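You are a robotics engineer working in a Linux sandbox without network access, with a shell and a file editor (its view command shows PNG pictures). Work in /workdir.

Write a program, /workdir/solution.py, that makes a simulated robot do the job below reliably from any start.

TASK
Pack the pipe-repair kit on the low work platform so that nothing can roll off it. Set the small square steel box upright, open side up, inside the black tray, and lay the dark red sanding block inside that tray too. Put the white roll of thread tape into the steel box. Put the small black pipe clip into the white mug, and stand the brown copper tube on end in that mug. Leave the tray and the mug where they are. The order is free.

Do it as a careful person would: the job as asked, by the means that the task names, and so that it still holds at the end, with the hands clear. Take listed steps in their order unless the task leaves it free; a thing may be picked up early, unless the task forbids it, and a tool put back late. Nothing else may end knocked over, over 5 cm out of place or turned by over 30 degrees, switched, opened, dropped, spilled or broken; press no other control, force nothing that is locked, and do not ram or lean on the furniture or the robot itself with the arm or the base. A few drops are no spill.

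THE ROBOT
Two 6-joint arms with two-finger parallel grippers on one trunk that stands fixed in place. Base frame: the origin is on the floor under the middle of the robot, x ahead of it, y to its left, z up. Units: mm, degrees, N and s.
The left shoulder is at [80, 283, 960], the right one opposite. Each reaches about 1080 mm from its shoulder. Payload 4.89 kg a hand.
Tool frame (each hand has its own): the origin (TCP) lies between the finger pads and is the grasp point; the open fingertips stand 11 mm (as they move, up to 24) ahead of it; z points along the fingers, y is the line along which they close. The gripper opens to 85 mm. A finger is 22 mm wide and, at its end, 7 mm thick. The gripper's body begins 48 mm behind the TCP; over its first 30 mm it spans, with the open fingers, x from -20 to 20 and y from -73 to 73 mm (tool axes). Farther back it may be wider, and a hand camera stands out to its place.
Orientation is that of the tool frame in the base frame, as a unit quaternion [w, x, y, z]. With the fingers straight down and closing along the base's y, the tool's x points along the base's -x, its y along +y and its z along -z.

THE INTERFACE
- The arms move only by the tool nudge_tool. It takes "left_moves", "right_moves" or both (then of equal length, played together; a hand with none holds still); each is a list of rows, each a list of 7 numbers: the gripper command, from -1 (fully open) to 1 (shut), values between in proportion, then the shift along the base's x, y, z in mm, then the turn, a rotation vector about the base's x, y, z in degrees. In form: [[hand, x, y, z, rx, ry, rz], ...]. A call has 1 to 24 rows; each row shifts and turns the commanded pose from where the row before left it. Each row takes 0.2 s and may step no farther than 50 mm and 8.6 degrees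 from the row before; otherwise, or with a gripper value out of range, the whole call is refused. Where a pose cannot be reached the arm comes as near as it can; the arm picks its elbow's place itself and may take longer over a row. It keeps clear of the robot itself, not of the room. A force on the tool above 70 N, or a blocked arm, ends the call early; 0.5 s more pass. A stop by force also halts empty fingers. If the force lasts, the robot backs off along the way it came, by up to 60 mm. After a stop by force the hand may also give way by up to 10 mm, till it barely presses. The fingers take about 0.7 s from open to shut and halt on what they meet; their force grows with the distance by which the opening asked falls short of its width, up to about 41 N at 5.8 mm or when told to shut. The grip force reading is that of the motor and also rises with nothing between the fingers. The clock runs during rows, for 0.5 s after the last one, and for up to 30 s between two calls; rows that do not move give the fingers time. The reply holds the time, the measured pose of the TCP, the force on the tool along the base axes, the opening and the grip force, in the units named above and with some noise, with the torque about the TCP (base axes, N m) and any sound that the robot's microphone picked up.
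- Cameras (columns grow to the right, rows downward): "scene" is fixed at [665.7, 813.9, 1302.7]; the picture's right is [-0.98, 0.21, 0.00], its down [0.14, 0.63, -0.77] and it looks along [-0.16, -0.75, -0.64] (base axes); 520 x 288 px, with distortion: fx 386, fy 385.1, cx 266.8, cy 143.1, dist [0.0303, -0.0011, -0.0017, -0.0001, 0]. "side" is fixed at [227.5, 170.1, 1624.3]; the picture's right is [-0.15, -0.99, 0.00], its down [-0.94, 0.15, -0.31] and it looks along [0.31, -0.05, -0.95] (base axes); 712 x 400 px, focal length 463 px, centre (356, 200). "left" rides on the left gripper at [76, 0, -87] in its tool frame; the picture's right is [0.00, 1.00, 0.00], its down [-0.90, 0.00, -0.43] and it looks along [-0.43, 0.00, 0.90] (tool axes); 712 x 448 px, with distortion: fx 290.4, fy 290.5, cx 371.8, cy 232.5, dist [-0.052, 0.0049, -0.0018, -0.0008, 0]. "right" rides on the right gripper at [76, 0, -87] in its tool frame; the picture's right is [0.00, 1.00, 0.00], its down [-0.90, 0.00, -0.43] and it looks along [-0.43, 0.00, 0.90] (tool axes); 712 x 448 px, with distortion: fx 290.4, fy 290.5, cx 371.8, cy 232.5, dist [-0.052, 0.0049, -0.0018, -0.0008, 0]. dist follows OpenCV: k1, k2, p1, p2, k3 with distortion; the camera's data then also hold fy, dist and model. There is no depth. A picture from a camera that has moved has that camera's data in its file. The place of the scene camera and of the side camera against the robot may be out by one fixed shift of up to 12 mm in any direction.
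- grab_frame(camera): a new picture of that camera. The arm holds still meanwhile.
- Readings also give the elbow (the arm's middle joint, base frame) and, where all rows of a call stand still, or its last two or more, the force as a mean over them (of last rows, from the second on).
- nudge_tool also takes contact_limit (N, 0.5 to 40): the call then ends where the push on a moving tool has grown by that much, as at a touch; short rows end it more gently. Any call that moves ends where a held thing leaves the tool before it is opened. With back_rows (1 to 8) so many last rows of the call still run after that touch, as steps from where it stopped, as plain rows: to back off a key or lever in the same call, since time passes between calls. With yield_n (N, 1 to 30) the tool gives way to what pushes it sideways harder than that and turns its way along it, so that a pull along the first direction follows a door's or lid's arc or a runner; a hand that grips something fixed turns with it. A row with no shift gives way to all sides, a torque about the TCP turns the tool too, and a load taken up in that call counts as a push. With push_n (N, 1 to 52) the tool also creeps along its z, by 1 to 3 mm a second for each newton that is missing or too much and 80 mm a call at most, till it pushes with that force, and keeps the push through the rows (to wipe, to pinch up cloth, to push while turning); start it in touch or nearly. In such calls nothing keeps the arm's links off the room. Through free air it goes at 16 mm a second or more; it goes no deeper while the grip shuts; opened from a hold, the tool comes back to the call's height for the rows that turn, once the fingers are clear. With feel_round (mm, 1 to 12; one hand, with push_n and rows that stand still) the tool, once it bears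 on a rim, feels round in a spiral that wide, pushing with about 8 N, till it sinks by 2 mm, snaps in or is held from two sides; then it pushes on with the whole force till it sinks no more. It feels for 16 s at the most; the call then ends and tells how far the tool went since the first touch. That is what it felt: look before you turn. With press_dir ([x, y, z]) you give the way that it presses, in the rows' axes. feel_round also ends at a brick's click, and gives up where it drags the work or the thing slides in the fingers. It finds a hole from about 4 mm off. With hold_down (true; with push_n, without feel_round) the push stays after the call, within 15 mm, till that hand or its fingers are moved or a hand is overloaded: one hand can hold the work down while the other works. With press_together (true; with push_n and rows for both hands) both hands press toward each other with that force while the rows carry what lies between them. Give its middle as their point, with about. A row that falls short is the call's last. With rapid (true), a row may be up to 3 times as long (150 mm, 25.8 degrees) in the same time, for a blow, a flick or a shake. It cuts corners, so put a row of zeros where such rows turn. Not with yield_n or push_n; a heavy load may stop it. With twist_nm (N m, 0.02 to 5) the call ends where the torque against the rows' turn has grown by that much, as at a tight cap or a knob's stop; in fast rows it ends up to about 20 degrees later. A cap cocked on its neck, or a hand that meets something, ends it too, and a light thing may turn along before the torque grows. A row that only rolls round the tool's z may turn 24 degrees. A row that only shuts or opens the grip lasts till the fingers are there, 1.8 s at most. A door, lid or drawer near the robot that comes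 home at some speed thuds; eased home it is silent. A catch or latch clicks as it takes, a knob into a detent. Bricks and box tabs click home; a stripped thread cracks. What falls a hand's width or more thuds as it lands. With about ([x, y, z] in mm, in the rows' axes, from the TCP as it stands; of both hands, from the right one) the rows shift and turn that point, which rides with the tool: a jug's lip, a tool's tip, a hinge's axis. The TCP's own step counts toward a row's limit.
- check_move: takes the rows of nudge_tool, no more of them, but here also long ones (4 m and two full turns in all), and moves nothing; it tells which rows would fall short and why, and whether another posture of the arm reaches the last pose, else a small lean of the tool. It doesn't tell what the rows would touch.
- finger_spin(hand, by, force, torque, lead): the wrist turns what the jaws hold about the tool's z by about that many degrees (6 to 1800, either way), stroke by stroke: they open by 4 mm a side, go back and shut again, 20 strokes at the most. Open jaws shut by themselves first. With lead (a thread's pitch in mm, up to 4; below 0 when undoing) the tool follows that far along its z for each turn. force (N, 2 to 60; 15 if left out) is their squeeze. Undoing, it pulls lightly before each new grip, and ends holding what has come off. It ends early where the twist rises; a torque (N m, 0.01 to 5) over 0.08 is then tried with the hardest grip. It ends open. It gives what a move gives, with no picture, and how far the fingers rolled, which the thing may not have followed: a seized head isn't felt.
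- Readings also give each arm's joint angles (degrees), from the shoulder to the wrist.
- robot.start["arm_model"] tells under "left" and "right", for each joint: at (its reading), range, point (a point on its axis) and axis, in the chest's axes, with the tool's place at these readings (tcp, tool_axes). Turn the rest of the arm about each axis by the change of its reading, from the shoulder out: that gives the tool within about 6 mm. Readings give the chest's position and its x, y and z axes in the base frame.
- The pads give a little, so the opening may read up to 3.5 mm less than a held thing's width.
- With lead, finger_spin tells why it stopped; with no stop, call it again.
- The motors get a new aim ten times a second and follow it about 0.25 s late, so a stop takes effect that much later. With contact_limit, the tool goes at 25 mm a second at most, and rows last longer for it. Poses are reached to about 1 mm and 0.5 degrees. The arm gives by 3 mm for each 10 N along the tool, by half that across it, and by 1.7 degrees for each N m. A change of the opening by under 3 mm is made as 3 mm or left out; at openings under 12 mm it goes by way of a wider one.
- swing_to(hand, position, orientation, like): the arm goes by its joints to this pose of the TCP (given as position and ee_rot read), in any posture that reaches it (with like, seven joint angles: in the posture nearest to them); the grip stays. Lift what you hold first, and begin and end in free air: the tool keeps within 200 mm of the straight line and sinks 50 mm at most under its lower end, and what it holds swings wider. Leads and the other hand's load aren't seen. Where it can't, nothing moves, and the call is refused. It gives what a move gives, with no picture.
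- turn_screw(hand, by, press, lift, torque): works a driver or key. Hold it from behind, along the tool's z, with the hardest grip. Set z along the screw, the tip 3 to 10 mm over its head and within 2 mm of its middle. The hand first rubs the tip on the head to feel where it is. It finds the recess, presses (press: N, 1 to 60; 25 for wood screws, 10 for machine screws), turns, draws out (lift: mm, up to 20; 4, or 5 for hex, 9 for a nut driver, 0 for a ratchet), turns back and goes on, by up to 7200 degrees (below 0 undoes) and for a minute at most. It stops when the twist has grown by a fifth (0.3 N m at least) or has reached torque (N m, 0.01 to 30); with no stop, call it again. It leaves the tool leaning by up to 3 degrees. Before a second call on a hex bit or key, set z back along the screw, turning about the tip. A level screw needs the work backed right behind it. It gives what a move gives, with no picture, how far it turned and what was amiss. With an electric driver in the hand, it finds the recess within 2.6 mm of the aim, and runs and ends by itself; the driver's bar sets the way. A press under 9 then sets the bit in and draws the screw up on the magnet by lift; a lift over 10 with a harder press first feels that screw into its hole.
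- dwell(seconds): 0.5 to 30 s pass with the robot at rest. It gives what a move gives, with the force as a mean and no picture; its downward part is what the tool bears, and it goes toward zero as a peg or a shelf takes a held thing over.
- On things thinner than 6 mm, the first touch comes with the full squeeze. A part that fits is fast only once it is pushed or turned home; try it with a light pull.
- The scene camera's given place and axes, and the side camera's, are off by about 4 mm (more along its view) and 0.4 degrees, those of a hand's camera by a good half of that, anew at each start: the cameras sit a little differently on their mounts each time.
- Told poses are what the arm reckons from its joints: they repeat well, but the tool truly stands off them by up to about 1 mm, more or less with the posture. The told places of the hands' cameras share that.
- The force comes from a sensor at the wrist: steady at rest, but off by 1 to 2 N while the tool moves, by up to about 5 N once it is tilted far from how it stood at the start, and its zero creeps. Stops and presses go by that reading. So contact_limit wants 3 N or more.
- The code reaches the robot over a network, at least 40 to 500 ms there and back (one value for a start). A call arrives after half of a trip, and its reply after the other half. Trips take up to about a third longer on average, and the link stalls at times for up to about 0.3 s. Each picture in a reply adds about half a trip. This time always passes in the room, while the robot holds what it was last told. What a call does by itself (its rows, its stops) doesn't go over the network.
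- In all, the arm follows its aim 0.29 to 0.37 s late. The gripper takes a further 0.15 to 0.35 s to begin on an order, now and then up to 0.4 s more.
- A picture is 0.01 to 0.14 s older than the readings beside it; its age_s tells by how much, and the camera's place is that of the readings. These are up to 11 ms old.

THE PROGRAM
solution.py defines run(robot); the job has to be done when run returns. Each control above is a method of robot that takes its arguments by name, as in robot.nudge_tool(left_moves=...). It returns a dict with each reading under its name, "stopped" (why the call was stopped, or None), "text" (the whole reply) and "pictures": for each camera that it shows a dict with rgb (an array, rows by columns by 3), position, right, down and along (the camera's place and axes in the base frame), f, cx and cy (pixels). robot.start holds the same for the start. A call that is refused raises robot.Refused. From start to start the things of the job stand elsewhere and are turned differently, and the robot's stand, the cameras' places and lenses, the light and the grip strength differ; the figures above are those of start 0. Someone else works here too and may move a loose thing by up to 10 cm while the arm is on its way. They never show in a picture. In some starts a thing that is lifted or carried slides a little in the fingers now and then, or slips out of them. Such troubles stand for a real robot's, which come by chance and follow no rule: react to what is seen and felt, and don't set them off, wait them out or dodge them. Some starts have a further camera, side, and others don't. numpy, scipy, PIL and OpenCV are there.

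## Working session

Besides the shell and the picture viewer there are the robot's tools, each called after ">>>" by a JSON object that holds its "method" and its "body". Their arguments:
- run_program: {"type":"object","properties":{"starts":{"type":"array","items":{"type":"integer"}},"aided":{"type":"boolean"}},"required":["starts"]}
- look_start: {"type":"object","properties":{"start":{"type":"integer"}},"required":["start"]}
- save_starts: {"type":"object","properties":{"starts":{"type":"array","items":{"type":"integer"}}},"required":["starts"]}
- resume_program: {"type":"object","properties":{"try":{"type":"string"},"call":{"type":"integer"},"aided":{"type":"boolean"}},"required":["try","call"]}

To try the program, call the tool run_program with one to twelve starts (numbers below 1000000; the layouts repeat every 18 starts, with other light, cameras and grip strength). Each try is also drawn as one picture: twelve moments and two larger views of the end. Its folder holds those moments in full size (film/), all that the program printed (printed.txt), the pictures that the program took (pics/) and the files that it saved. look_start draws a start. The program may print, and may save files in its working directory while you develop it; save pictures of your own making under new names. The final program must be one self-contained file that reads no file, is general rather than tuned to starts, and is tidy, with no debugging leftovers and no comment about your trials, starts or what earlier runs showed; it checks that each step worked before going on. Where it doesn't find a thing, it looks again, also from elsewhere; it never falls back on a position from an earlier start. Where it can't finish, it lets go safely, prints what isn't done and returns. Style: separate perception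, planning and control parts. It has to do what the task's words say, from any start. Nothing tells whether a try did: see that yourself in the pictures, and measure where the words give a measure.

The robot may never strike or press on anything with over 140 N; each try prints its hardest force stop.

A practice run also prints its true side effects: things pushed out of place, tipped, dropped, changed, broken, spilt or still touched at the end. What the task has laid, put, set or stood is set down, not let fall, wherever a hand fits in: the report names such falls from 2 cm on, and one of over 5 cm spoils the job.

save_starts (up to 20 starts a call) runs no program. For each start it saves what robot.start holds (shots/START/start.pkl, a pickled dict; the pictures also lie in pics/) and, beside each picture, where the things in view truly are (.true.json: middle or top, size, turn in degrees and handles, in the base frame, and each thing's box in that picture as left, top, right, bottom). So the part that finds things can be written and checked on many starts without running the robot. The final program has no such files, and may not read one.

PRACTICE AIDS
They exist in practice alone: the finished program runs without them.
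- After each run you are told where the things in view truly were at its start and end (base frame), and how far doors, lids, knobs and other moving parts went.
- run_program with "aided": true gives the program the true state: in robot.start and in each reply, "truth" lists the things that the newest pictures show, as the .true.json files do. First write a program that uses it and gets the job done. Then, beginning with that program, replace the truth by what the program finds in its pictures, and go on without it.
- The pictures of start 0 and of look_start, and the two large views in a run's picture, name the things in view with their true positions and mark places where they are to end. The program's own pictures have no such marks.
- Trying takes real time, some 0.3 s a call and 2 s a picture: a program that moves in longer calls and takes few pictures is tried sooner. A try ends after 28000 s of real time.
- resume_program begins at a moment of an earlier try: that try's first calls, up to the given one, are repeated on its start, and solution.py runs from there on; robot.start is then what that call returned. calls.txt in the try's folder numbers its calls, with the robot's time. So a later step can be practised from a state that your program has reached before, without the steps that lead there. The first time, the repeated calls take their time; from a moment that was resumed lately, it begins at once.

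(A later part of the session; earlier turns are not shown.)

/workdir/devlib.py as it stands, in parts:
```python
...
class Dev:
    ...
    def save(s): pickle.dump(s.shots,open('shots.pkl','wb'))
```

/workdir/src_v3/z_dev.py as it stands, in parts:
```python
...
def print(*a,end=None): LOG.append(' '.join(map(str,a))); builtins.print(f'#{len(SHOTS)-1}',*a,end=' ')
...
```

```bash
cd /workdir; ls runs/029_start204 runs/029_start204/film; for s in 204 205 211; do echo "== $s"; cat runs/029_start$s/printed.txt; done; wc -l runs/029_start204/calls.txt; tail -110 runs/029_start204/calls.txt | cut -c1-170
```

```text
runs/029_start204:
calls.txt
film
film.png
pics
printed.txt
solution.py

runs/029_start204/film:
00_0s.png
01_26s.png
02_66s.png
03_90s.png
04_118s.png
05_149s.png
06_179s.png
07_225s.png
08_286s.png
09_360s.png
10_444s.png
11_544s.png
== 204
The kit is packed.
== 205
Trouble: the fingers did not get hold of the tape.
The kit is packed.
== 211
The kit is packed.
264 runs/029_start204/calls.txt
155 297.3 s nudge_tool
156 297.9 s grab_frame
157 303.1 s nudge_tool
158 303.7 s grab_frame
159 305.4 s nudge_tool
160 306.0 s grab_frame
161 311.2 s nudge_tool
162 311.7 s grab_frame
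163 314.0 s nudge_tool
164 314.6 s grab_frame
165 316.5 s check_move
166 319.0 s nudge_tool
167 319.6 s grab_frame
168 322.2 s nudge_tool
169 323.6 s nudge_tool
170 326.6 s nudge_tool
171 329.5 s nudge_tool
172 331.6 s nudge_tool
173 334.1 s nudge_tool
174 334.6 s grab_frame
175 335.6 s check_move
176 341.6 s nudge_tool
177 342.2 s grab_frame
178 343.3 s check_move
179 344.7 s nudge_tool
180 349.2 s nudge_tool
181 355.2 s nudge_tool
182 356.8 s nudge_tool
183 357.5 s check_move
184 359.7 s nudge_tool
185 362.5 s nudge_tool
186 364.8 s nudge_tool
187 366.8 s nudge_tool
188 368.2 s nudge_tool
189 370.5 s nudge_tool
190 373.2 s nudge_tool
191 376.8 s nudge_tool
192 377.4 s check_move
193 378.8 s nudge_tool
194 379.4 s grab_frame
195 380.3 s check_move
196 381.7 s nudge_tool
197 386.3 s nudge_tool
198 392.3 s nudge_tool
199 393.9 s nudge_tool
200 394.6 s check_move
201 396.9 s nudge_tool
202 399.5 s nudge_tool
203 401.7 s nudge_tool
204 403.6 s nudge_tool
205 406.2 s nudge_tool
206 408.8 s nudge_tool
207 412.3 s nudge_tool
208 413.0 s check_move
209 414.4 s nudge_tool
210 414.9 s grab_frame
211 415.8 s check_move
212 417.1 s nudge_tool
213 421.7 s nudge_tool
214 427.6 s nudge_tool
215 429.3 s nudge_tool
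216 430.1 s check_move
217 432.2 s nudge_tool
218 434.9 s nudge_tool
219 437.1 s nudge_tool
220 439.1 s nudge_tool
221 441.7 s nudge_tool
222 444.3 s nudge_tool
223 447.9 s nudge_tool
224 448.5 s check_move
225 449.9 s nudge_tool
226 450.5 s grab_frame
227 453.7 s nudge_tool
228 454.2 s grab_frame
229 455.8 s nudge_tool
230 456.3 s grab_frame
231 457.3 s check_move
232 459.9 s nudge_tool
233 460.4 s grab_frame
234 461.4 s check_move
235 462.8 s nudge_tool
236 467.4 s nudge_tool
237 473.4 s nudge_tool
238 474.9 s nudge_tool
239 475.7 s check_move
240 477.9 s nudge_tool
241 480.6 s nudge_tool
242 482.8 s nudge_tool
243 484.8 s nudge_tool
244 487.4 s nudge_tool
245 491.9 s nudge_tool
246 494.2 s nudge_tool
247 497.8 s nudge_tool
248 500.1 s nudge_tool
249 500.6 s grab_frame
250 506.3 s nudge_tool
251 510.1 s nudge_tool
252 510.7 s grab_frame
253 513.2 s nudge_tool
254 513.8 s grab_frame
255 517.4 s nudge_tool
256 517.9 s grab_frame
257 521.1 s nudge_tool
258 524.8 s nudge_tool
259 525.3 s grab_frame
260 528.3 s nudge_tool
261 528.8 s grab_frame
262 531.5 s nudge_tool
263 532.1 s grab_frame
264 543.5 s nudge_tool
```

View /workdir/runs/029_start204/film.png

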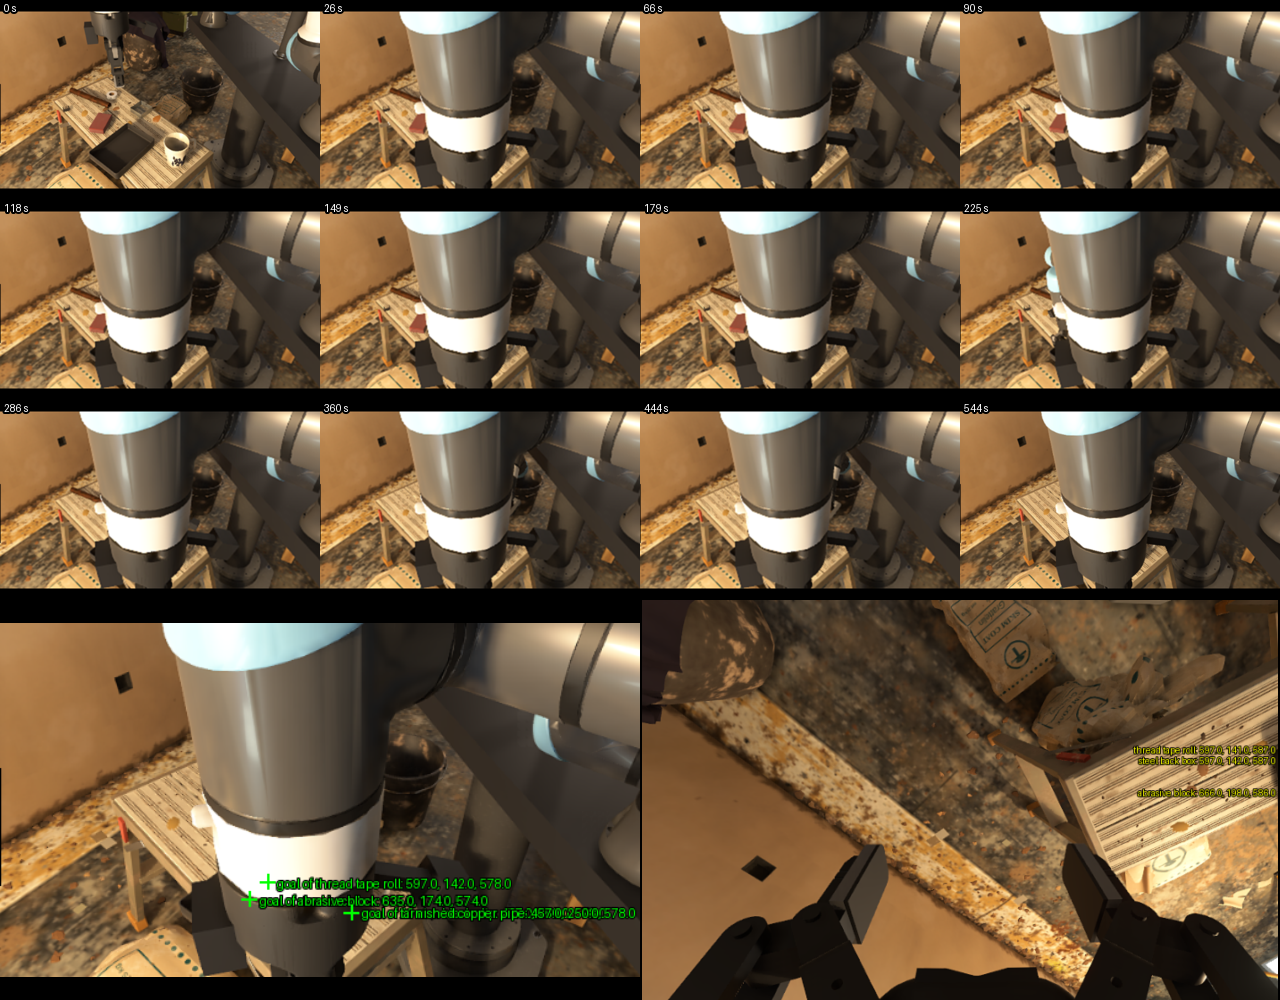

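View /workdir/runs/029_start211/film.png

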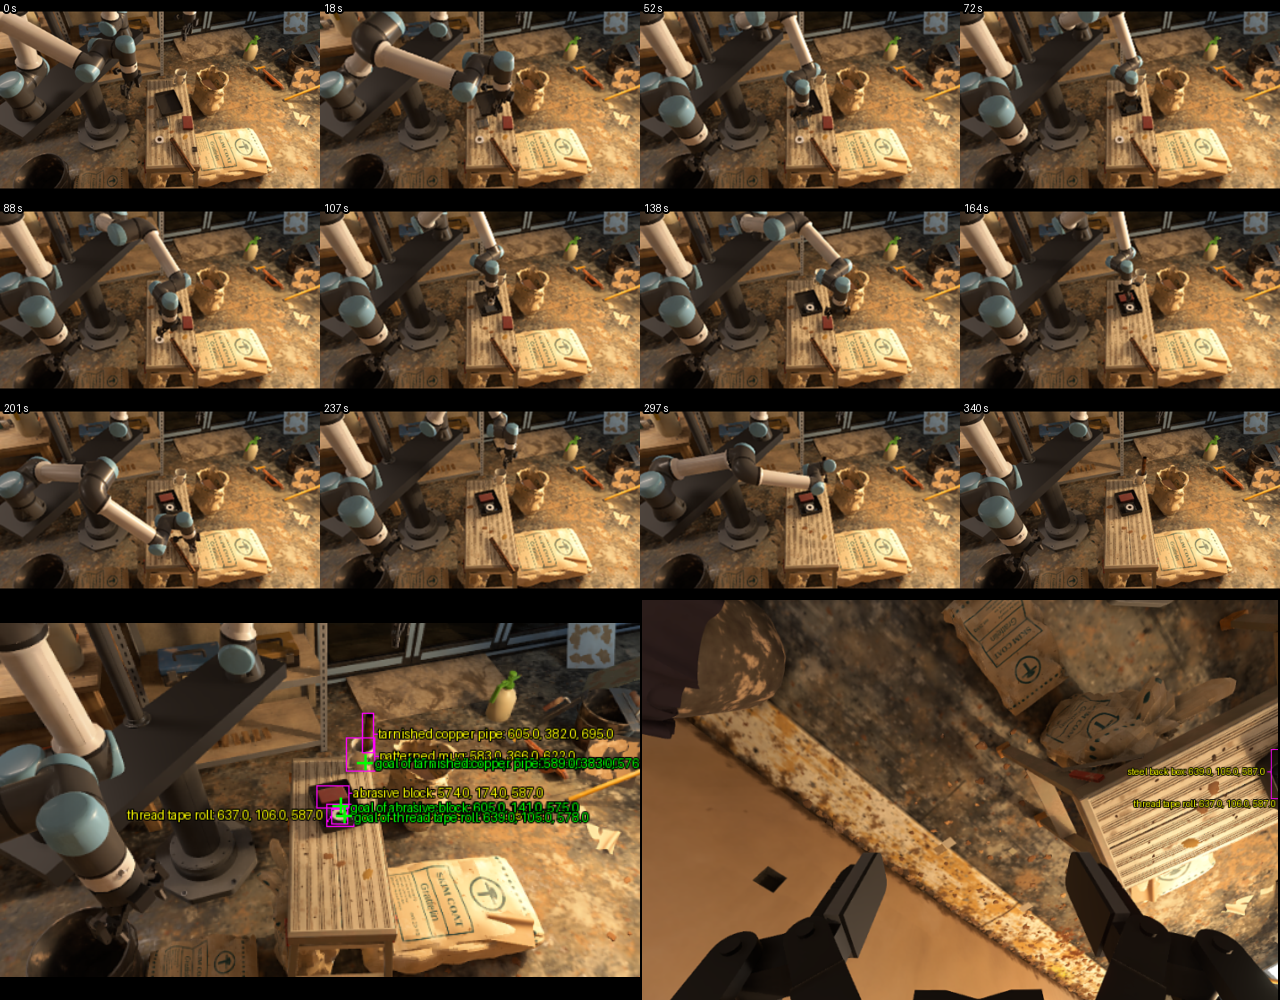

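```bash
cd /workdir; ls runs/029_start204/pics | tail -16; cmp solution.py runs/029_start204/solution.py && echo same-file
python - <<'EOF'
import glob, json, numpy as np, cv2
from PIL import Image
ends = {200:((452,244),(607,142)),201:((468,307),(649,200)),202:((484,206),(618,103)),203:((545,355),(625,153)),
204:((457,250),(635,174)),205:((524,277),(636,122)),206:((520,276),(623,165)),207:((482,338),(642,177)),
208:((529,300),(672,202)),209:((527,324),(708,210)),210:((436,278),(662,170)),211:((589,383),(605,141))}
tiles=[]
for s in ends:
    f=sorted(glob.glob(f'runs/029_start{s}/pics/*_left.png'))[-3:]
    im=np.array(Image.open(f[0]).convert('RGB'))
    im=cv2.resize(im,None,fx=1,fy=1)[100:448,96:616].copy()
    cv2.putText(im,str(s),(5,22),0,0.8,(0,255,0),2)
    tiles.append(im)
m=np.vstack([np.hstack(tiles[i:i+3]) for i in range(0,12,3)])
Image.fromarray(m).save('view/final_029.png'); print(m.shape)
EOF
```

```text
272_right.json
272_right.png
290_right.json
290_right.png
293_left.json
293_left.png
295_left.json
295_left.png
297_left.json
297_left.png
300_right.json
300_right.png
303_right.json
303_right.png
305_right.json
305_right.png
same-file
(1392, 1560, 3)
```

View /workdir/view/final_029.png

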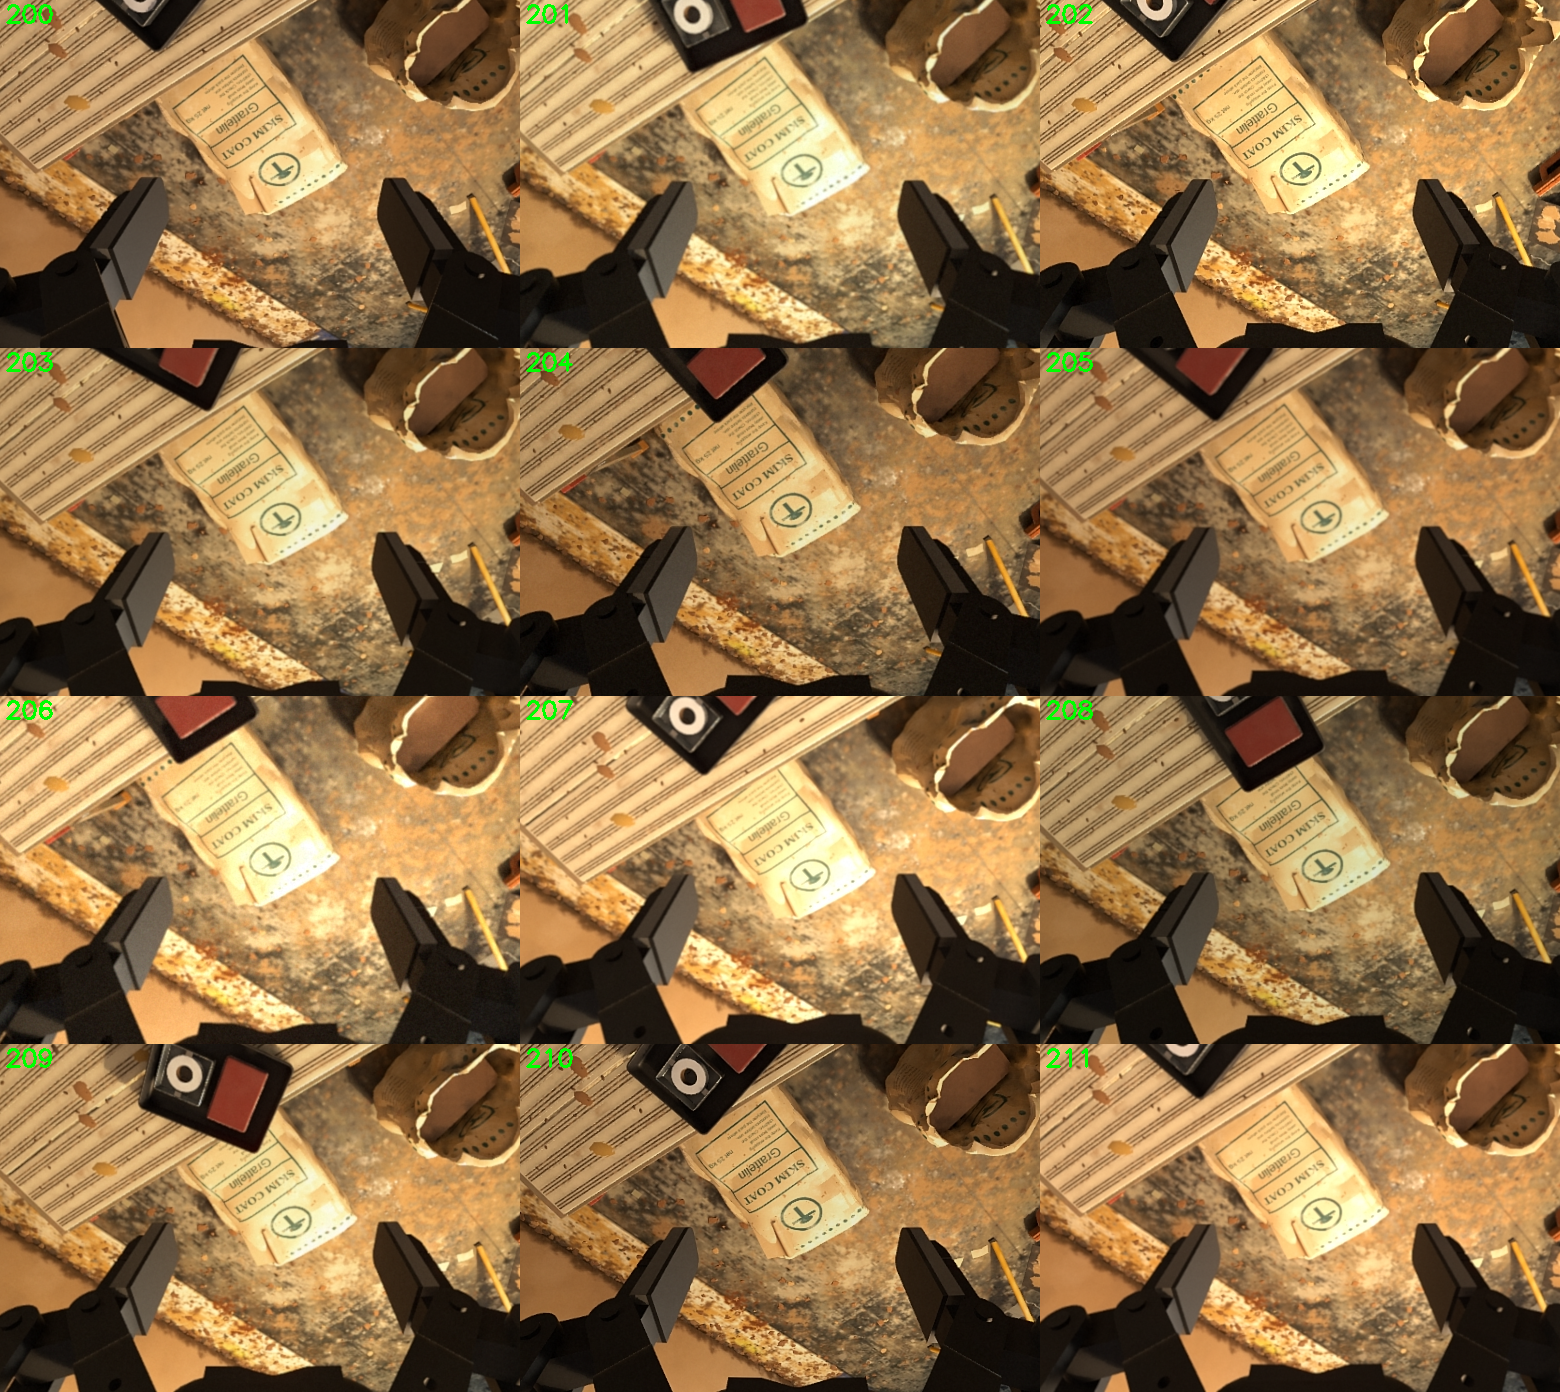

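```bash
cd /workdir; python - <<'EOF'
import glob, json, numpy as np, cv2
from PIL import Image
tiles=[]
for s in range(200,212):
    f=sorted(glob.glob(f'runs/029_start{s}/pics/*_left.png'))[-1]
    im=np.array(Image.open(f).convert('RGB'))[0:300,120:580].copy()
    cv2.putText(im,str(s),(5,22),0,0.8,(0,255,0),2)
    tiles.append(im)
m=np.vstack([np.hstack(tiles[i:i+3]) for i in range(0,12,3)])
Image.fromarray(m).save('view/final_029b.png'); print(m.shape)

# true places: mug0, tray0 | box, tray, block, tape, clip, mug, tube (x,y,z,turn)
D={
200:[(451,245,27),(607,143,-45),(640,107,586,-45),(607,142,574,-45),(587,177,586,-135),(645,108,586),(464,246,582),(452,244,576,28),(439,239,696)],
201:[(468,307,-113),(651,201,112),(668,154,586,-158),(649,200,573,112),(636,235,586,22),(669,147,585),(480,310,582),(468,307,576,-112),(455,301,696)],
202:[(484,205,127),(619,104,133),(651,66,586,133),(618,103,573,133),(599,137,586,44),(650,65,585),(487,193,582),(484,206,576,127),(484,221,696)],
203:[(545,361,-43),(626,153,-120),(599,107,586,149),(625,153,573,-121),(643,182,586,-30),(603,110,585),(542,366,581),(545,355,575,-40),(551,341,695)],
204:[(457,264,-169),(638,178,39),(597,142,587,38),(635,174,574,38),(666,198,586,-52),(597,141,587),(458,263,584),(457,250,578,-175),(454,237,698)],
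205:[(523,277,153),(636,123,-133),(600,84,586,137),(636,122,573,-133),(658,149,586,137),(595,78,586),(515,284,581),(524,277,575,153),(537,268,695)],
206:[(515,279,22),(625,166,30),(585,132,586,120),(623,165,573,30),(654,184,585,-60),(588,132,585),(508,280,581),(520,276,575,24),(534,271,695)],
207:[(486,337,-131),(643,178,-45),(676,141,587,-45),(642,177,574,-45),(616,205,587,-135),(674,142,586),(494,338,583),(482,338,577,-130),(467,337,697)],
208:[(530,301,52),(673,203,29),(627,168,586,29),(672,202,573,29),(701,219,585,119),(630,163,585),(521,308,581),(529,300,575,52),(540,289,695)],
209:[(529,321,26),(710,212,-114),(690,165,586,-24),(708,210,573,-114),(722,242,586,156),(689,166,585),(529,312,582),(527,324,576,23),(527,339,696)],
210:[(435,278,-132),(664,172,-45),(694,139,586,45),(662,170,573,-45),(632,202,586,-135),(694,138,585),(428,269,582),(436,278,576,-133),(448,289,696)],
211:[(585,384,-110),(607,143,-45),(639,105,587,135),(605,141,575,-45),(574,174,587,45),(637,106,587),(583,391,590),(589,383,576,-111),(605,382,695)]}
R=lambda a:np.array([[np.cos(np.radians(a)),-np.sin(np.radians(a))],[np.sin(np.radians(a)),np.cos(np.radians(a))]])
def room(t,half,tray):
    c=np.array([(i*half[0],j*half[1]) for i in(-1,1) for j in(-1,1)])@R(t[3]).T+t[:2]
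    l=(c-tray[:2])@R(tray[3]); return (np.array([97,72])-abs(l)).min()
d=lambda a,b:np.hypot(a[0]-b[0],a[1]-b[1])
for s,(m0,t0,box,tray,blk,tape,clip,mug,tube) in D.items():
    print(s,f"box-wall {room(box,(36,36),tray):.0f} block-wall {room(blk,(50,32.5),tray):.0f} tape off {d(tape,box):.0f} dz {tape[2]-box[2]} | clip r {d(clip,mug):.0f} dz {clip[2]-mug[2]} | tube r {d(tube,mug):.0f} foot {tube[2]-120-mug[2]} | mug moved {d(m0,mug):.0f} tray {d(t0,tray):.0f}")
EOF
```

```text
(1200, 1380, 3)
200 box-wall 13 block-wall 11 tape off 5 dz 0 | clip r 12 dz 6 | tube r 14 foot 0 | mug moved 1 tray 1
201 box-wall 11 block-wall 21 tape off 7 dz -1 | clip r 12 dz 6 | tube r 14 foot 0 | mug moved 0 tray 2
202 box-wall 11 block-wall 12 tape off 1 dz -1 | clip r 13 dz 6 | tube r 15 foot 0 | mug moved 1 tray 1
203 box-wall 8 block-wall 21 tape off 5 dz -1 | clip r 11 dz 6 | tube r 15 foot 0 | mug moved 6 tray 1
204 box-wall 11 block-wall 22 tape off 1 dz 0 | clip r 13 dz 6 | tube r 13 foot 0 | mug moved 14 tray 5
205 box-wall 9 block-wall 20 tape off 8 dz 0 | clip r 11 dz 6 | tube r 16 foot 0 | mug moved 1 tray 1
206 box-wall 12 block-wall 21 tape off 3 dz -1 | clip r 13 dz 6 | tube r 15 foot 0 | mug moved 6 tray 2
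207 box-wall 12 block-wall 21 tape off 2 dz -1 | clip r 12 dz 6 | tube r 15 foot 0 | mug moved 4 tray 1
208 box-wall 5 block-wall 21 tape off 6 dz -1 | clip r 11 dz 6 | tube r 16 foot 0 | mug moved 1 tray 1
209 box-wall 13 block-wall 22 tape off 1 dz -1 | clip r 12 dz 6 | tube r 15 foot 0 | mug moved 4 tray 3
210 box-wall 16 block-wall 21 tape off 1 dz -1 | clip r 12 dz 6 | tube r 16 foot 0 | mug moved 1 tray 3
211 box-wall 12 block-wall 19 tape off 2 dz 0 | clip r 10 dz 14 | tube r 16 foot -1 | mug moved 4 tray 3
```

View /workdir/view/final_029b.png

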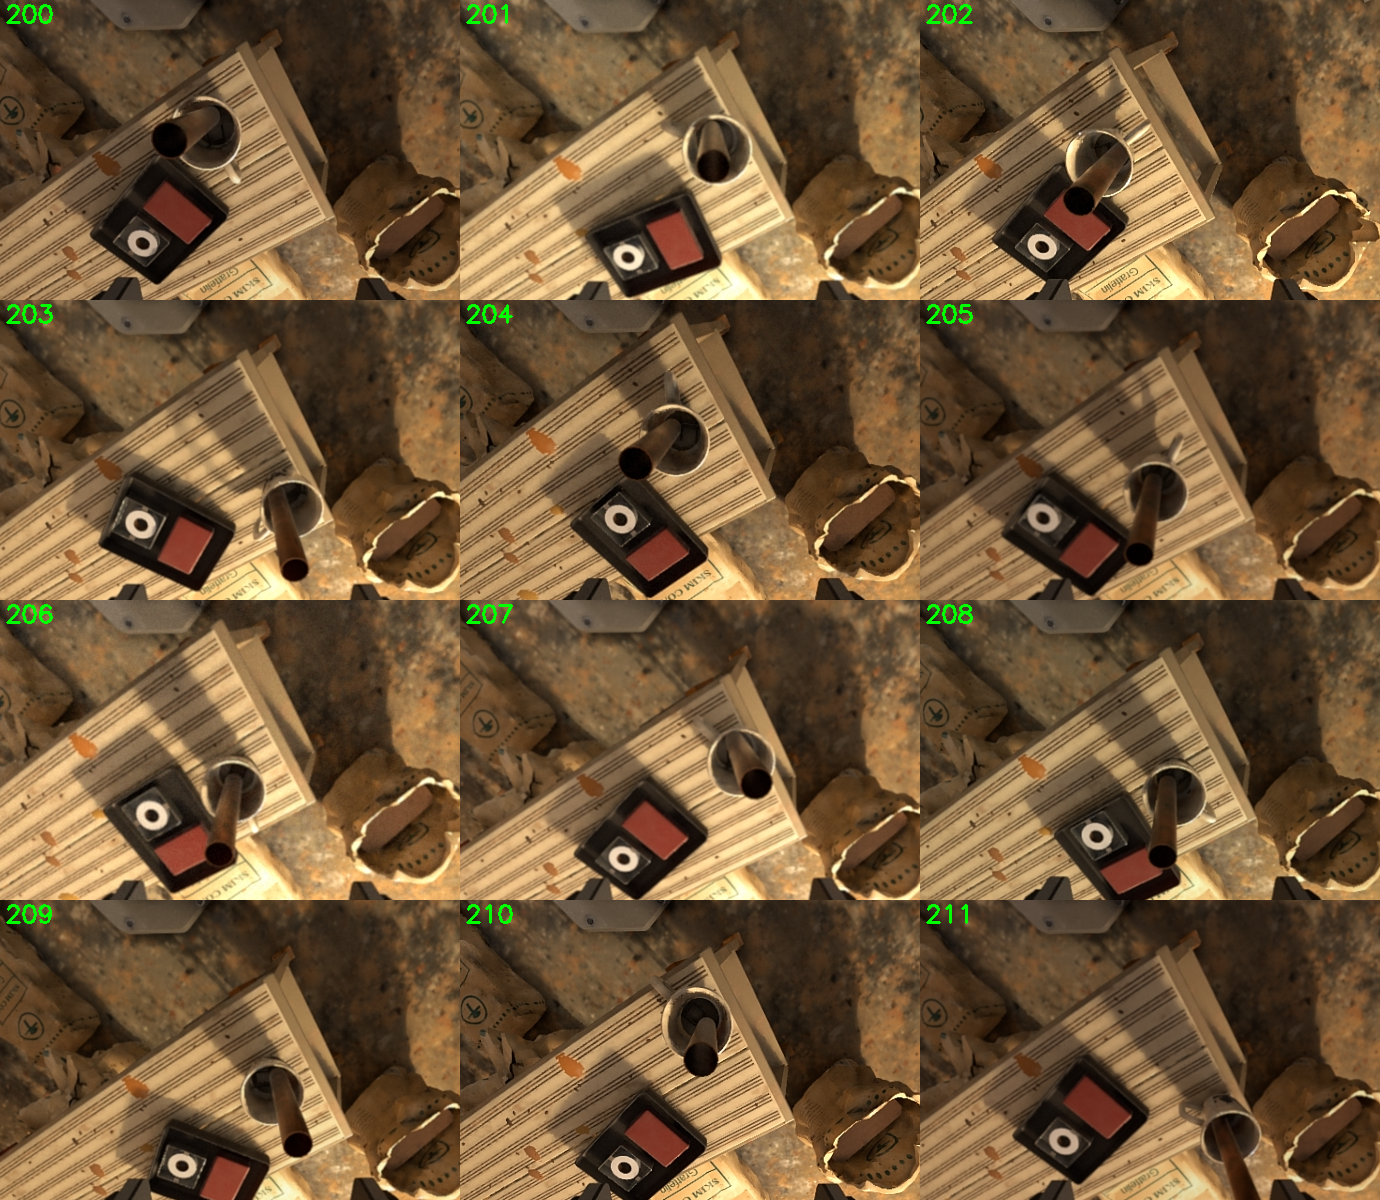

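>>> {"method": "run_program", "body": {"starts": [212,213,214,215,216,217]}}

```text
start 212: the program ran to its end; ended at 368 s after 204 calls; force stops 0; side effects: none; picture: runs/030_start212/film.png
truly, at the start (base frame, mm): steel back box middle [552.0, -22.0, 581.0], turned -162.0 degrees; tray top [667.0, 95.0, 573.0], turned 48.0 degrees; abrasive block middle [700.0, -65.0, 581.0], turned -136.0 degrees; thread tape roll middle [901.0, -256.0, 577.0], turned 24.0 degrees; steel back box top [552.0, -22.0, 572.0], turned -162.0 degrees; 20 mm black clip middle [827.0, -231.0, 575.0], turned 89.0 degrees; site mug top [407.0, 207.0, 575.0], turned -43.0 degrees; tarnished copper pipe middle [795.0, -275.0, 582.0], turned -42.0 degrees; paperwork tray middle [667.0, 95.0, 586.0], turned 48.0 degrees; patterned mug middle [421.0, 194.0, 622.0], turned -43.0 degrees
truly, at the end (base frame, mm): steel back box middle [632.0, 55.0, 587.0], turned -133.0 degrees; tray top [666.0, 93.0, 574.0], turned 47.0 degrees; abrasive block middle [693.0, 122.0, 586.0], turned -43.0 degrees; thread tape roll middle [632.0, 56.0, 586.0], turned 51.0 degrees; steel back box top [632.0, 55.0, 577.0], turned -133.0 degrees; 20 mm black clip middle [423.0, 203.0, 583.0], turned 162.0 degrees; site mug top [411.0, 207.0, 577.0], turned -43.0 degrees; tarnished copper pipe middle [398.0, 213.0, 697.0], turned -149.0 degrees
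The kit is packed.

start 213: the program ran to its end; ended at 321 s after 199 calls; force stops 0; side effects: none; picture: runs/030_start213/film.png
truly, at the start (base frame, mm): steel back box middle [525.0, -34.0, 581.0], turned 143.0 degrees; tray top [643.0, 203.0, 573.0], turned 138.0 degrees; abrasive block middle [730.0, 1.0, 581.0], turned -176.0 degrees; thread tape roll middle [659.0, -178.0, 577.0], turned -45.0 degrees; steel back box top [525.0, -34.0, 572.0], turned 143.0 degrees; 20 mm black clip middle [830.0, -120.0, 575.0], turned 15.0 degrees; site mug top [427.0, 253.0, 575.0], turned 60.0 degrees; tarnished copper pipe middle [821.0, -203.0, 582.0], turned -53.0 degrees; paperwork tray middle [643.0, 203.0, 586.0], turned 138.0 degrees
truly, at the end (base frame, mm): steel back box middle [675.0, 167.0, 585.0], turned 138.0 degrees; tray top [640.0, 201.0, 573.0], turned 138.0 degrees; abrasive block middle [612.0, 227.0, 586.0], turned -133.0 degrees; thread tape roll middle [674.0, 167.0, 585.0], turned -21.0 degrees; steel back box top [675.0, 167.0, 576.0], turned 138.0 degrees; 20 mm black clip middle [435.0, 244.0, 582.0], turned 47.0 degrees; site mug top [426.0, 252.0, 576.0], turned 59.0 degrees; tarnished copper pipe middle [418.0, 264.0, 696.0], turned -148.0 degrees
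The kit is packed.

start 214: the program ran to its end; ended at 344 s after 208 calls; force stops 0; side effects: none; picture: runs/030_start214/film.png
truly, at the start (base frame, mm): steel back box middle [627.0, -12.0, 581.0], turned 137.0 degrees; tray top [551.0, 185.0, 573.0], turned -132.0 degrees; abrasive block middle [699.0, 127.0, 581.0], turned -43.0 degrees; thread tape roll middle [849.0, -47.0, 577.0], turned 40.0 degrees; steel back box top [627.0, -12.0, 572.0], turned 137.0 degrees; 20 mm black clip middle [756.0, 26.0, 575.0], turned 143.0 degrees; site mug top [482.0, 353.0, 575.0], turned 25.0 degrees; tarnished copper pipe middle [759.0, -121.0, 582.0], turned -33.0 degrees; patterned mug middle [498.0, 361.0, 621.0], turned 25.0 degrees; paperwork tray middle [551.0, 185.0, 586.0], turned -132.0 degrees
truly, at the end (base frame, mm): steel back box middle [583.0, 220.0, 586.0], turned -132.0 degrees; tray top [551.0, 184.0, 573.0], turned -132.0 degrees; abrasive block middle [521.0, 151.0, 586.0], turned -42.0 degrees; thread tape roll middle [582.0, 219.0, 585.0], turned 67.0 degrees; steel back box top [583.0, 220.0, 576.0], turned -132.0 degrees; 20 mm black clip middle [477.0, 349.0, 581.0], turned 130.0 degrees; site mug top [486.0, 357.0, 575.0], turned 22.0 degrees; tarnished copper pipe middle [497.0, 368.0, 695.0], turned -150.0 degrees
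The kit is packed.

start 215: the program ran to its end; ended at 372 s after 200 calls; force stops 0; side effects: none; picture: runs/030_start215/film.png
truly, at the start (base frame, mm): steel back box middle [630.0, -53.0, 581.0], turned -45.0 degrees; tray top [607.0, 143.0, 573.0], turned -45.0 degrees; abrasive block middle [726.0, 16.0, 581.0], turned -153.0 degrees; thread tape roll middle [733.0, -94.0, 577.0], turned -35.0 degrees; steel back box top [630.0, -53.0, 572.0], turned -45.0 degrees; 20 mm black clip middle [812.0, -240.0, 575.0], turned -149.0 degrees; site mug top [442.0, 309.0, 575.0], turned -41.0 degrees; tarnished copper pipe middle [898.0, -88.0, 582.0], turned 141.0 degrees; patterned mug middle [456.0, 297.0, 622.0], turned -41.0 degrees; paperwork tray middle [607.0, 143.0, 586.0], turned -45.0 degrees
truly, at the end (base frame, mm): steel back box middle [641.0, 108.0, 586.0], turned -45.0 degrees; tray top [607.0, 142.0, 573.0], turned -45.0 degrees; abrasive block middle [585.0, 166.0, 586.0], turned -135.0 degrees; thread tape roll middle [647.0, 109.0, 585.0], turned -22.0 degrees; steel back box top [641.0, 108.0, 576.0], turned -45.0 degrees; 20 mm black clip middle [433.0, 313.0, 582.0], turned -113.0 degrees; site mug top [444.0, 308.0, 576.0], turned -42.0 degrees; tarnished copper pipe middle [458.0, 302.0, 696.0], turned 28.0 degrees
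The kit is packed.

start 216: the program ran to its end; ended at 389 s after 200 calls; force stops 0; side effects: none; picture: runs/030_start216/film.png
truly, at the start (base frame, mm): steel back box middle [616.0, -11.0, 581.0], turned 120.0 degrees; tray top [600.0, 209.0, 573.0], turned 55.0 degrees; abrasive block middle [715.0, 54.0, 581.0], turned -45.0 degrees; thread tape roll middle [536.0, 44.0, 577.0], turned -65.0 degrees; steel back box top [616.0, -11.0, 572.0], turned 120.0 degrees; 20 mm black clip middle [794.0, 10.0, 575.0], turned 106.0 degrees; site mug top [484.0, 327.0, 575.0], turned 176.0 degrees; tarnished copper pipe middle [844.0, -139.0, 582.0], turned -98.0 degrees; patterned mug middle [466.0, 329.0, 622.0], turned 176.0 degrees
truly, at the end (base frame, mm): steel back box middle [568.0, 163.0, 586.0], turned 145.0 degrees; tray top [599.0, 208.0, 573.0], turned 55.0 degrees; abrasive block middle [633.0, 237.0, 586.0], turned -35.0 degrees; thread tape roll middle [566.0, 162.0, 586.0], turned -67.0 degrees; steel back box top [568.0, 163.0, 577.0], turned 145.0 degrees; 20 mm black clip middle [494.0, 329.0, 582.0], turned 110.0 degrees; site mug top [482.0, 325.0, 576.0], turned 173.0 degrees; tarnished copper pipe middle [469.0, 320.0, 696.0], turned 31.0 degrees
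The kit is packed.

start 217: the program ran to its end; ended at 409 s after 209 calls; force stops 0; side effects: none; picture: runs/030_start217/film.png
truly, at the start (base frame, mm): steel back box middle [637.0, -54.0, 581.0], turned 25.0 degrees; tray top [679.0, 204.0, 573.0], turned 51.0 degrees; abrasive block middle [806.0, -10.0, 581.0], turned 41.0 degrees; thread tape roll middle [694.0, -142.0, 577.0], turned -45.0 degrees; steel back box top [637.0, -54.0, 572.0], turned 25.0 degrees; 20 mm black clip middle [878.0, -148.0, 575.0], turned 7.0 degrees; site mug top [491.0, 299.0, 575.0], turned -103.0 degrees; tarnished copper pipe middle [812.0, -159.0, 582.0], turned -44.0 degrees; paperwork tray middle [679.0, 205.0, 586.0], turned 51.0 degrees; patterned mug middle [487.0, 281.0, 622.0], turned -103.0 degrees
truly, at the end (base frame, mm): steel back box middle [643.0, 163.0, 586.0], turned 50.0 degrees; tray top [676.0, 202.0, 573.0], turned 50.0 degrees; abrasive block middle [704.0, 236.0, 585.0], turned 141.0 degrees; thread tape roll middle [638.0, 157.0, 586.0], turned -19.0 degrees; steel back box top [643.0, 163.0, 577.0], turned 50.0 degrees; 20 mm black clip middle [502.0, 298.0, 582.0], turned 76.0 degrees; site mug top [490.0, 301.0, 576.0], turned -101.0 degrees; tarnished copper pipe middle [476.0, 303.0, 696.0], turned -149.0 degrees
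The kit is packed.
```

```bash
cd /workdir; for d in runs/029_start2* runs/030_start2*; do cmp -s solution.py $d/solution.py || echo "differs $d"; done; grep -c . runs/030_start2*/printed.txt; grep -n "open(\|pickle\|np.load\|imread\|truth\|note(" solution.py
python - <<'EOF'
import glob, numpy as np, cv2
from PIL import Image
tiles=[]
for s in range(212,218):
    f=sorted(glob.glob(f'runs/030_start{s}/pics/*_left.png'))[-1]
    im=np.array(Image.open(f).convert('RGB'))[0:320,120:580].copy()
    cv2.putText(im,str(s),(5,22),0,0.8,(0,255,0),2)
    tiles.append(im)
Image.fromarray(np.vstack([np.hstack(tiles[i:i+3]) for i in range(0,6,3)])).save('view/final_030.png')
D={
212:[(407,207),(667,95),(632,55,587,-133),(666,93,574,47),(693,122,586,-43),(632,56,586),(423,203,583),(411,207,577),(398,213,697)],
213:[(427,253),(643,203),(675,167,585,138),(640,201,573,138),(612,227,586,-133),(674,167,585),(435,244,582),(426,252,576),(418,264,696)],
214:[(482,353),(551,185),(583,220,586,-132),(551,184,573,-132),(521,151,586,-42),(582,219,585),(477,349,581),(486,357,575),(497,368,695)],
215:[(442,309),(607,143),(641,108,586,-45),(607,142,573,-45),(585,166,586,-135),(647,109,585),(433,313,582),(444,308,576),(458,302,696)],
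216:[(484,327),(600,209),(568,163,586,145),(599,208,573,55),(633,237,586,-35),(566,162,586),(494,329,582),(482,325,576),(469,320,696)],
217:[(491,299),(679,204),(643,163,586,50),(676,202,573,50),(704,236,585,141),(638,157,586),(502,298,582),(490,301,576),(476,303,696)]}
R=lambda a:np.array([[np.cos(np.radians(a)),-np.sin(np.radians(a))],[np.sin(np.radians(a)),np.cos(np.radians(a))]])
def room(t,half,tray):
    c=np.array([(i*half[0],j*half[1]) for i in(-1,1) for j in(-1,1)])@R(t[3]).T+t[:2]
    l=(c-tray[:2])@R(tray[3]); return (np.array([97,72])-abs(l)).min()
d=lambda a,b:np.hypot(a[0]-b[0],a[1]-b[1])
for s,(m0,t0,box,tray,blk,tape,clip,mug,tube) in D.items():
    print(s,f"box-wall {room(box,(36,36),tray):.0f} block-wall {room(blk,(50,32.5),tray):.0f} tape off {d(tape,box):.0f} dz {tape[2]-box[2]} | clip r {d(clip,mug):.0f} dz {clip[2]-mug[2]} | tube r {d(tube,mug):.0f} foot {tube[2]-120-mug[2]} | mug moved {d(m0,mug):.0f} tray {d(t0,tray):.0f}")
EOF
```

```text
runs/030_start212/printed.txt:1
runs/030_start213/printed.txt:1
runs/030_start214/printed.txt:1
runs/030_start215/printed.txt:1
runs/030_start216/printed.txt:1
runs/030_start217/printed.txt:1
212 box-wall 10 block-wall 22 tape off 1 dz -1 | clip r 13 dz 6 | tube r 14 foot 0 | mug moved 4 tray 2
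213 box-wall 12 block-wall 21 tape off 1 dz 0 | clip r 12 dz 6 | tube r 14 foot 0 | mug moved 1 tray 4
214 box-wall 13 block-wall 20 tape off 1 dz -1 | clip r 12 dz 6 | tube r 16 foot 0 | mug moved 6 tray 1
215 box-wall 13 block-wall 21 tape off 6 dz -1 | clip r 12 dz 6 | tube r 15 foot 0 | mug moved 2 tray 1
216 box-wall 6 block-wall 11 tape off 2 dz 0 | clip r 13 dz 6 | tube r 14 foot 0 | mug moved 3 tray 1
217 box-wall 10 block-wall 20 tape off 8 dz 0 | clip r 12 dz 6 | tube r 14 foot 0 | mug moved 2 tray 4
```

View /workdir/view/final_030.png

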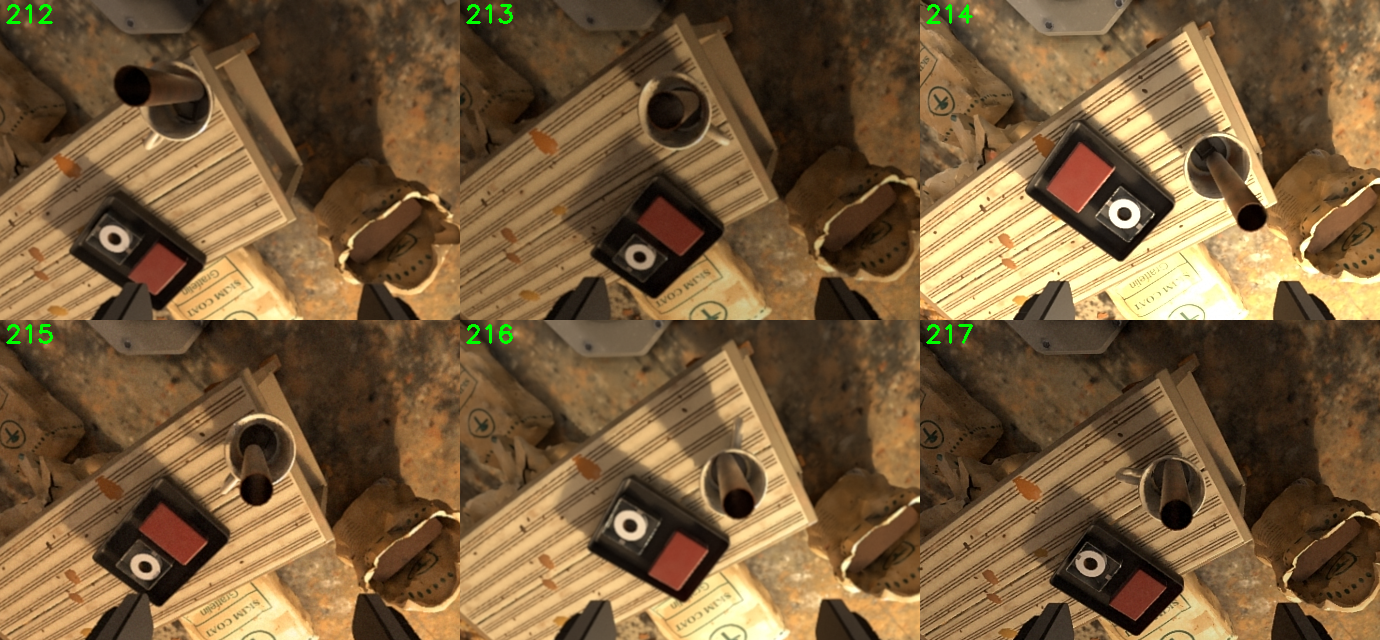

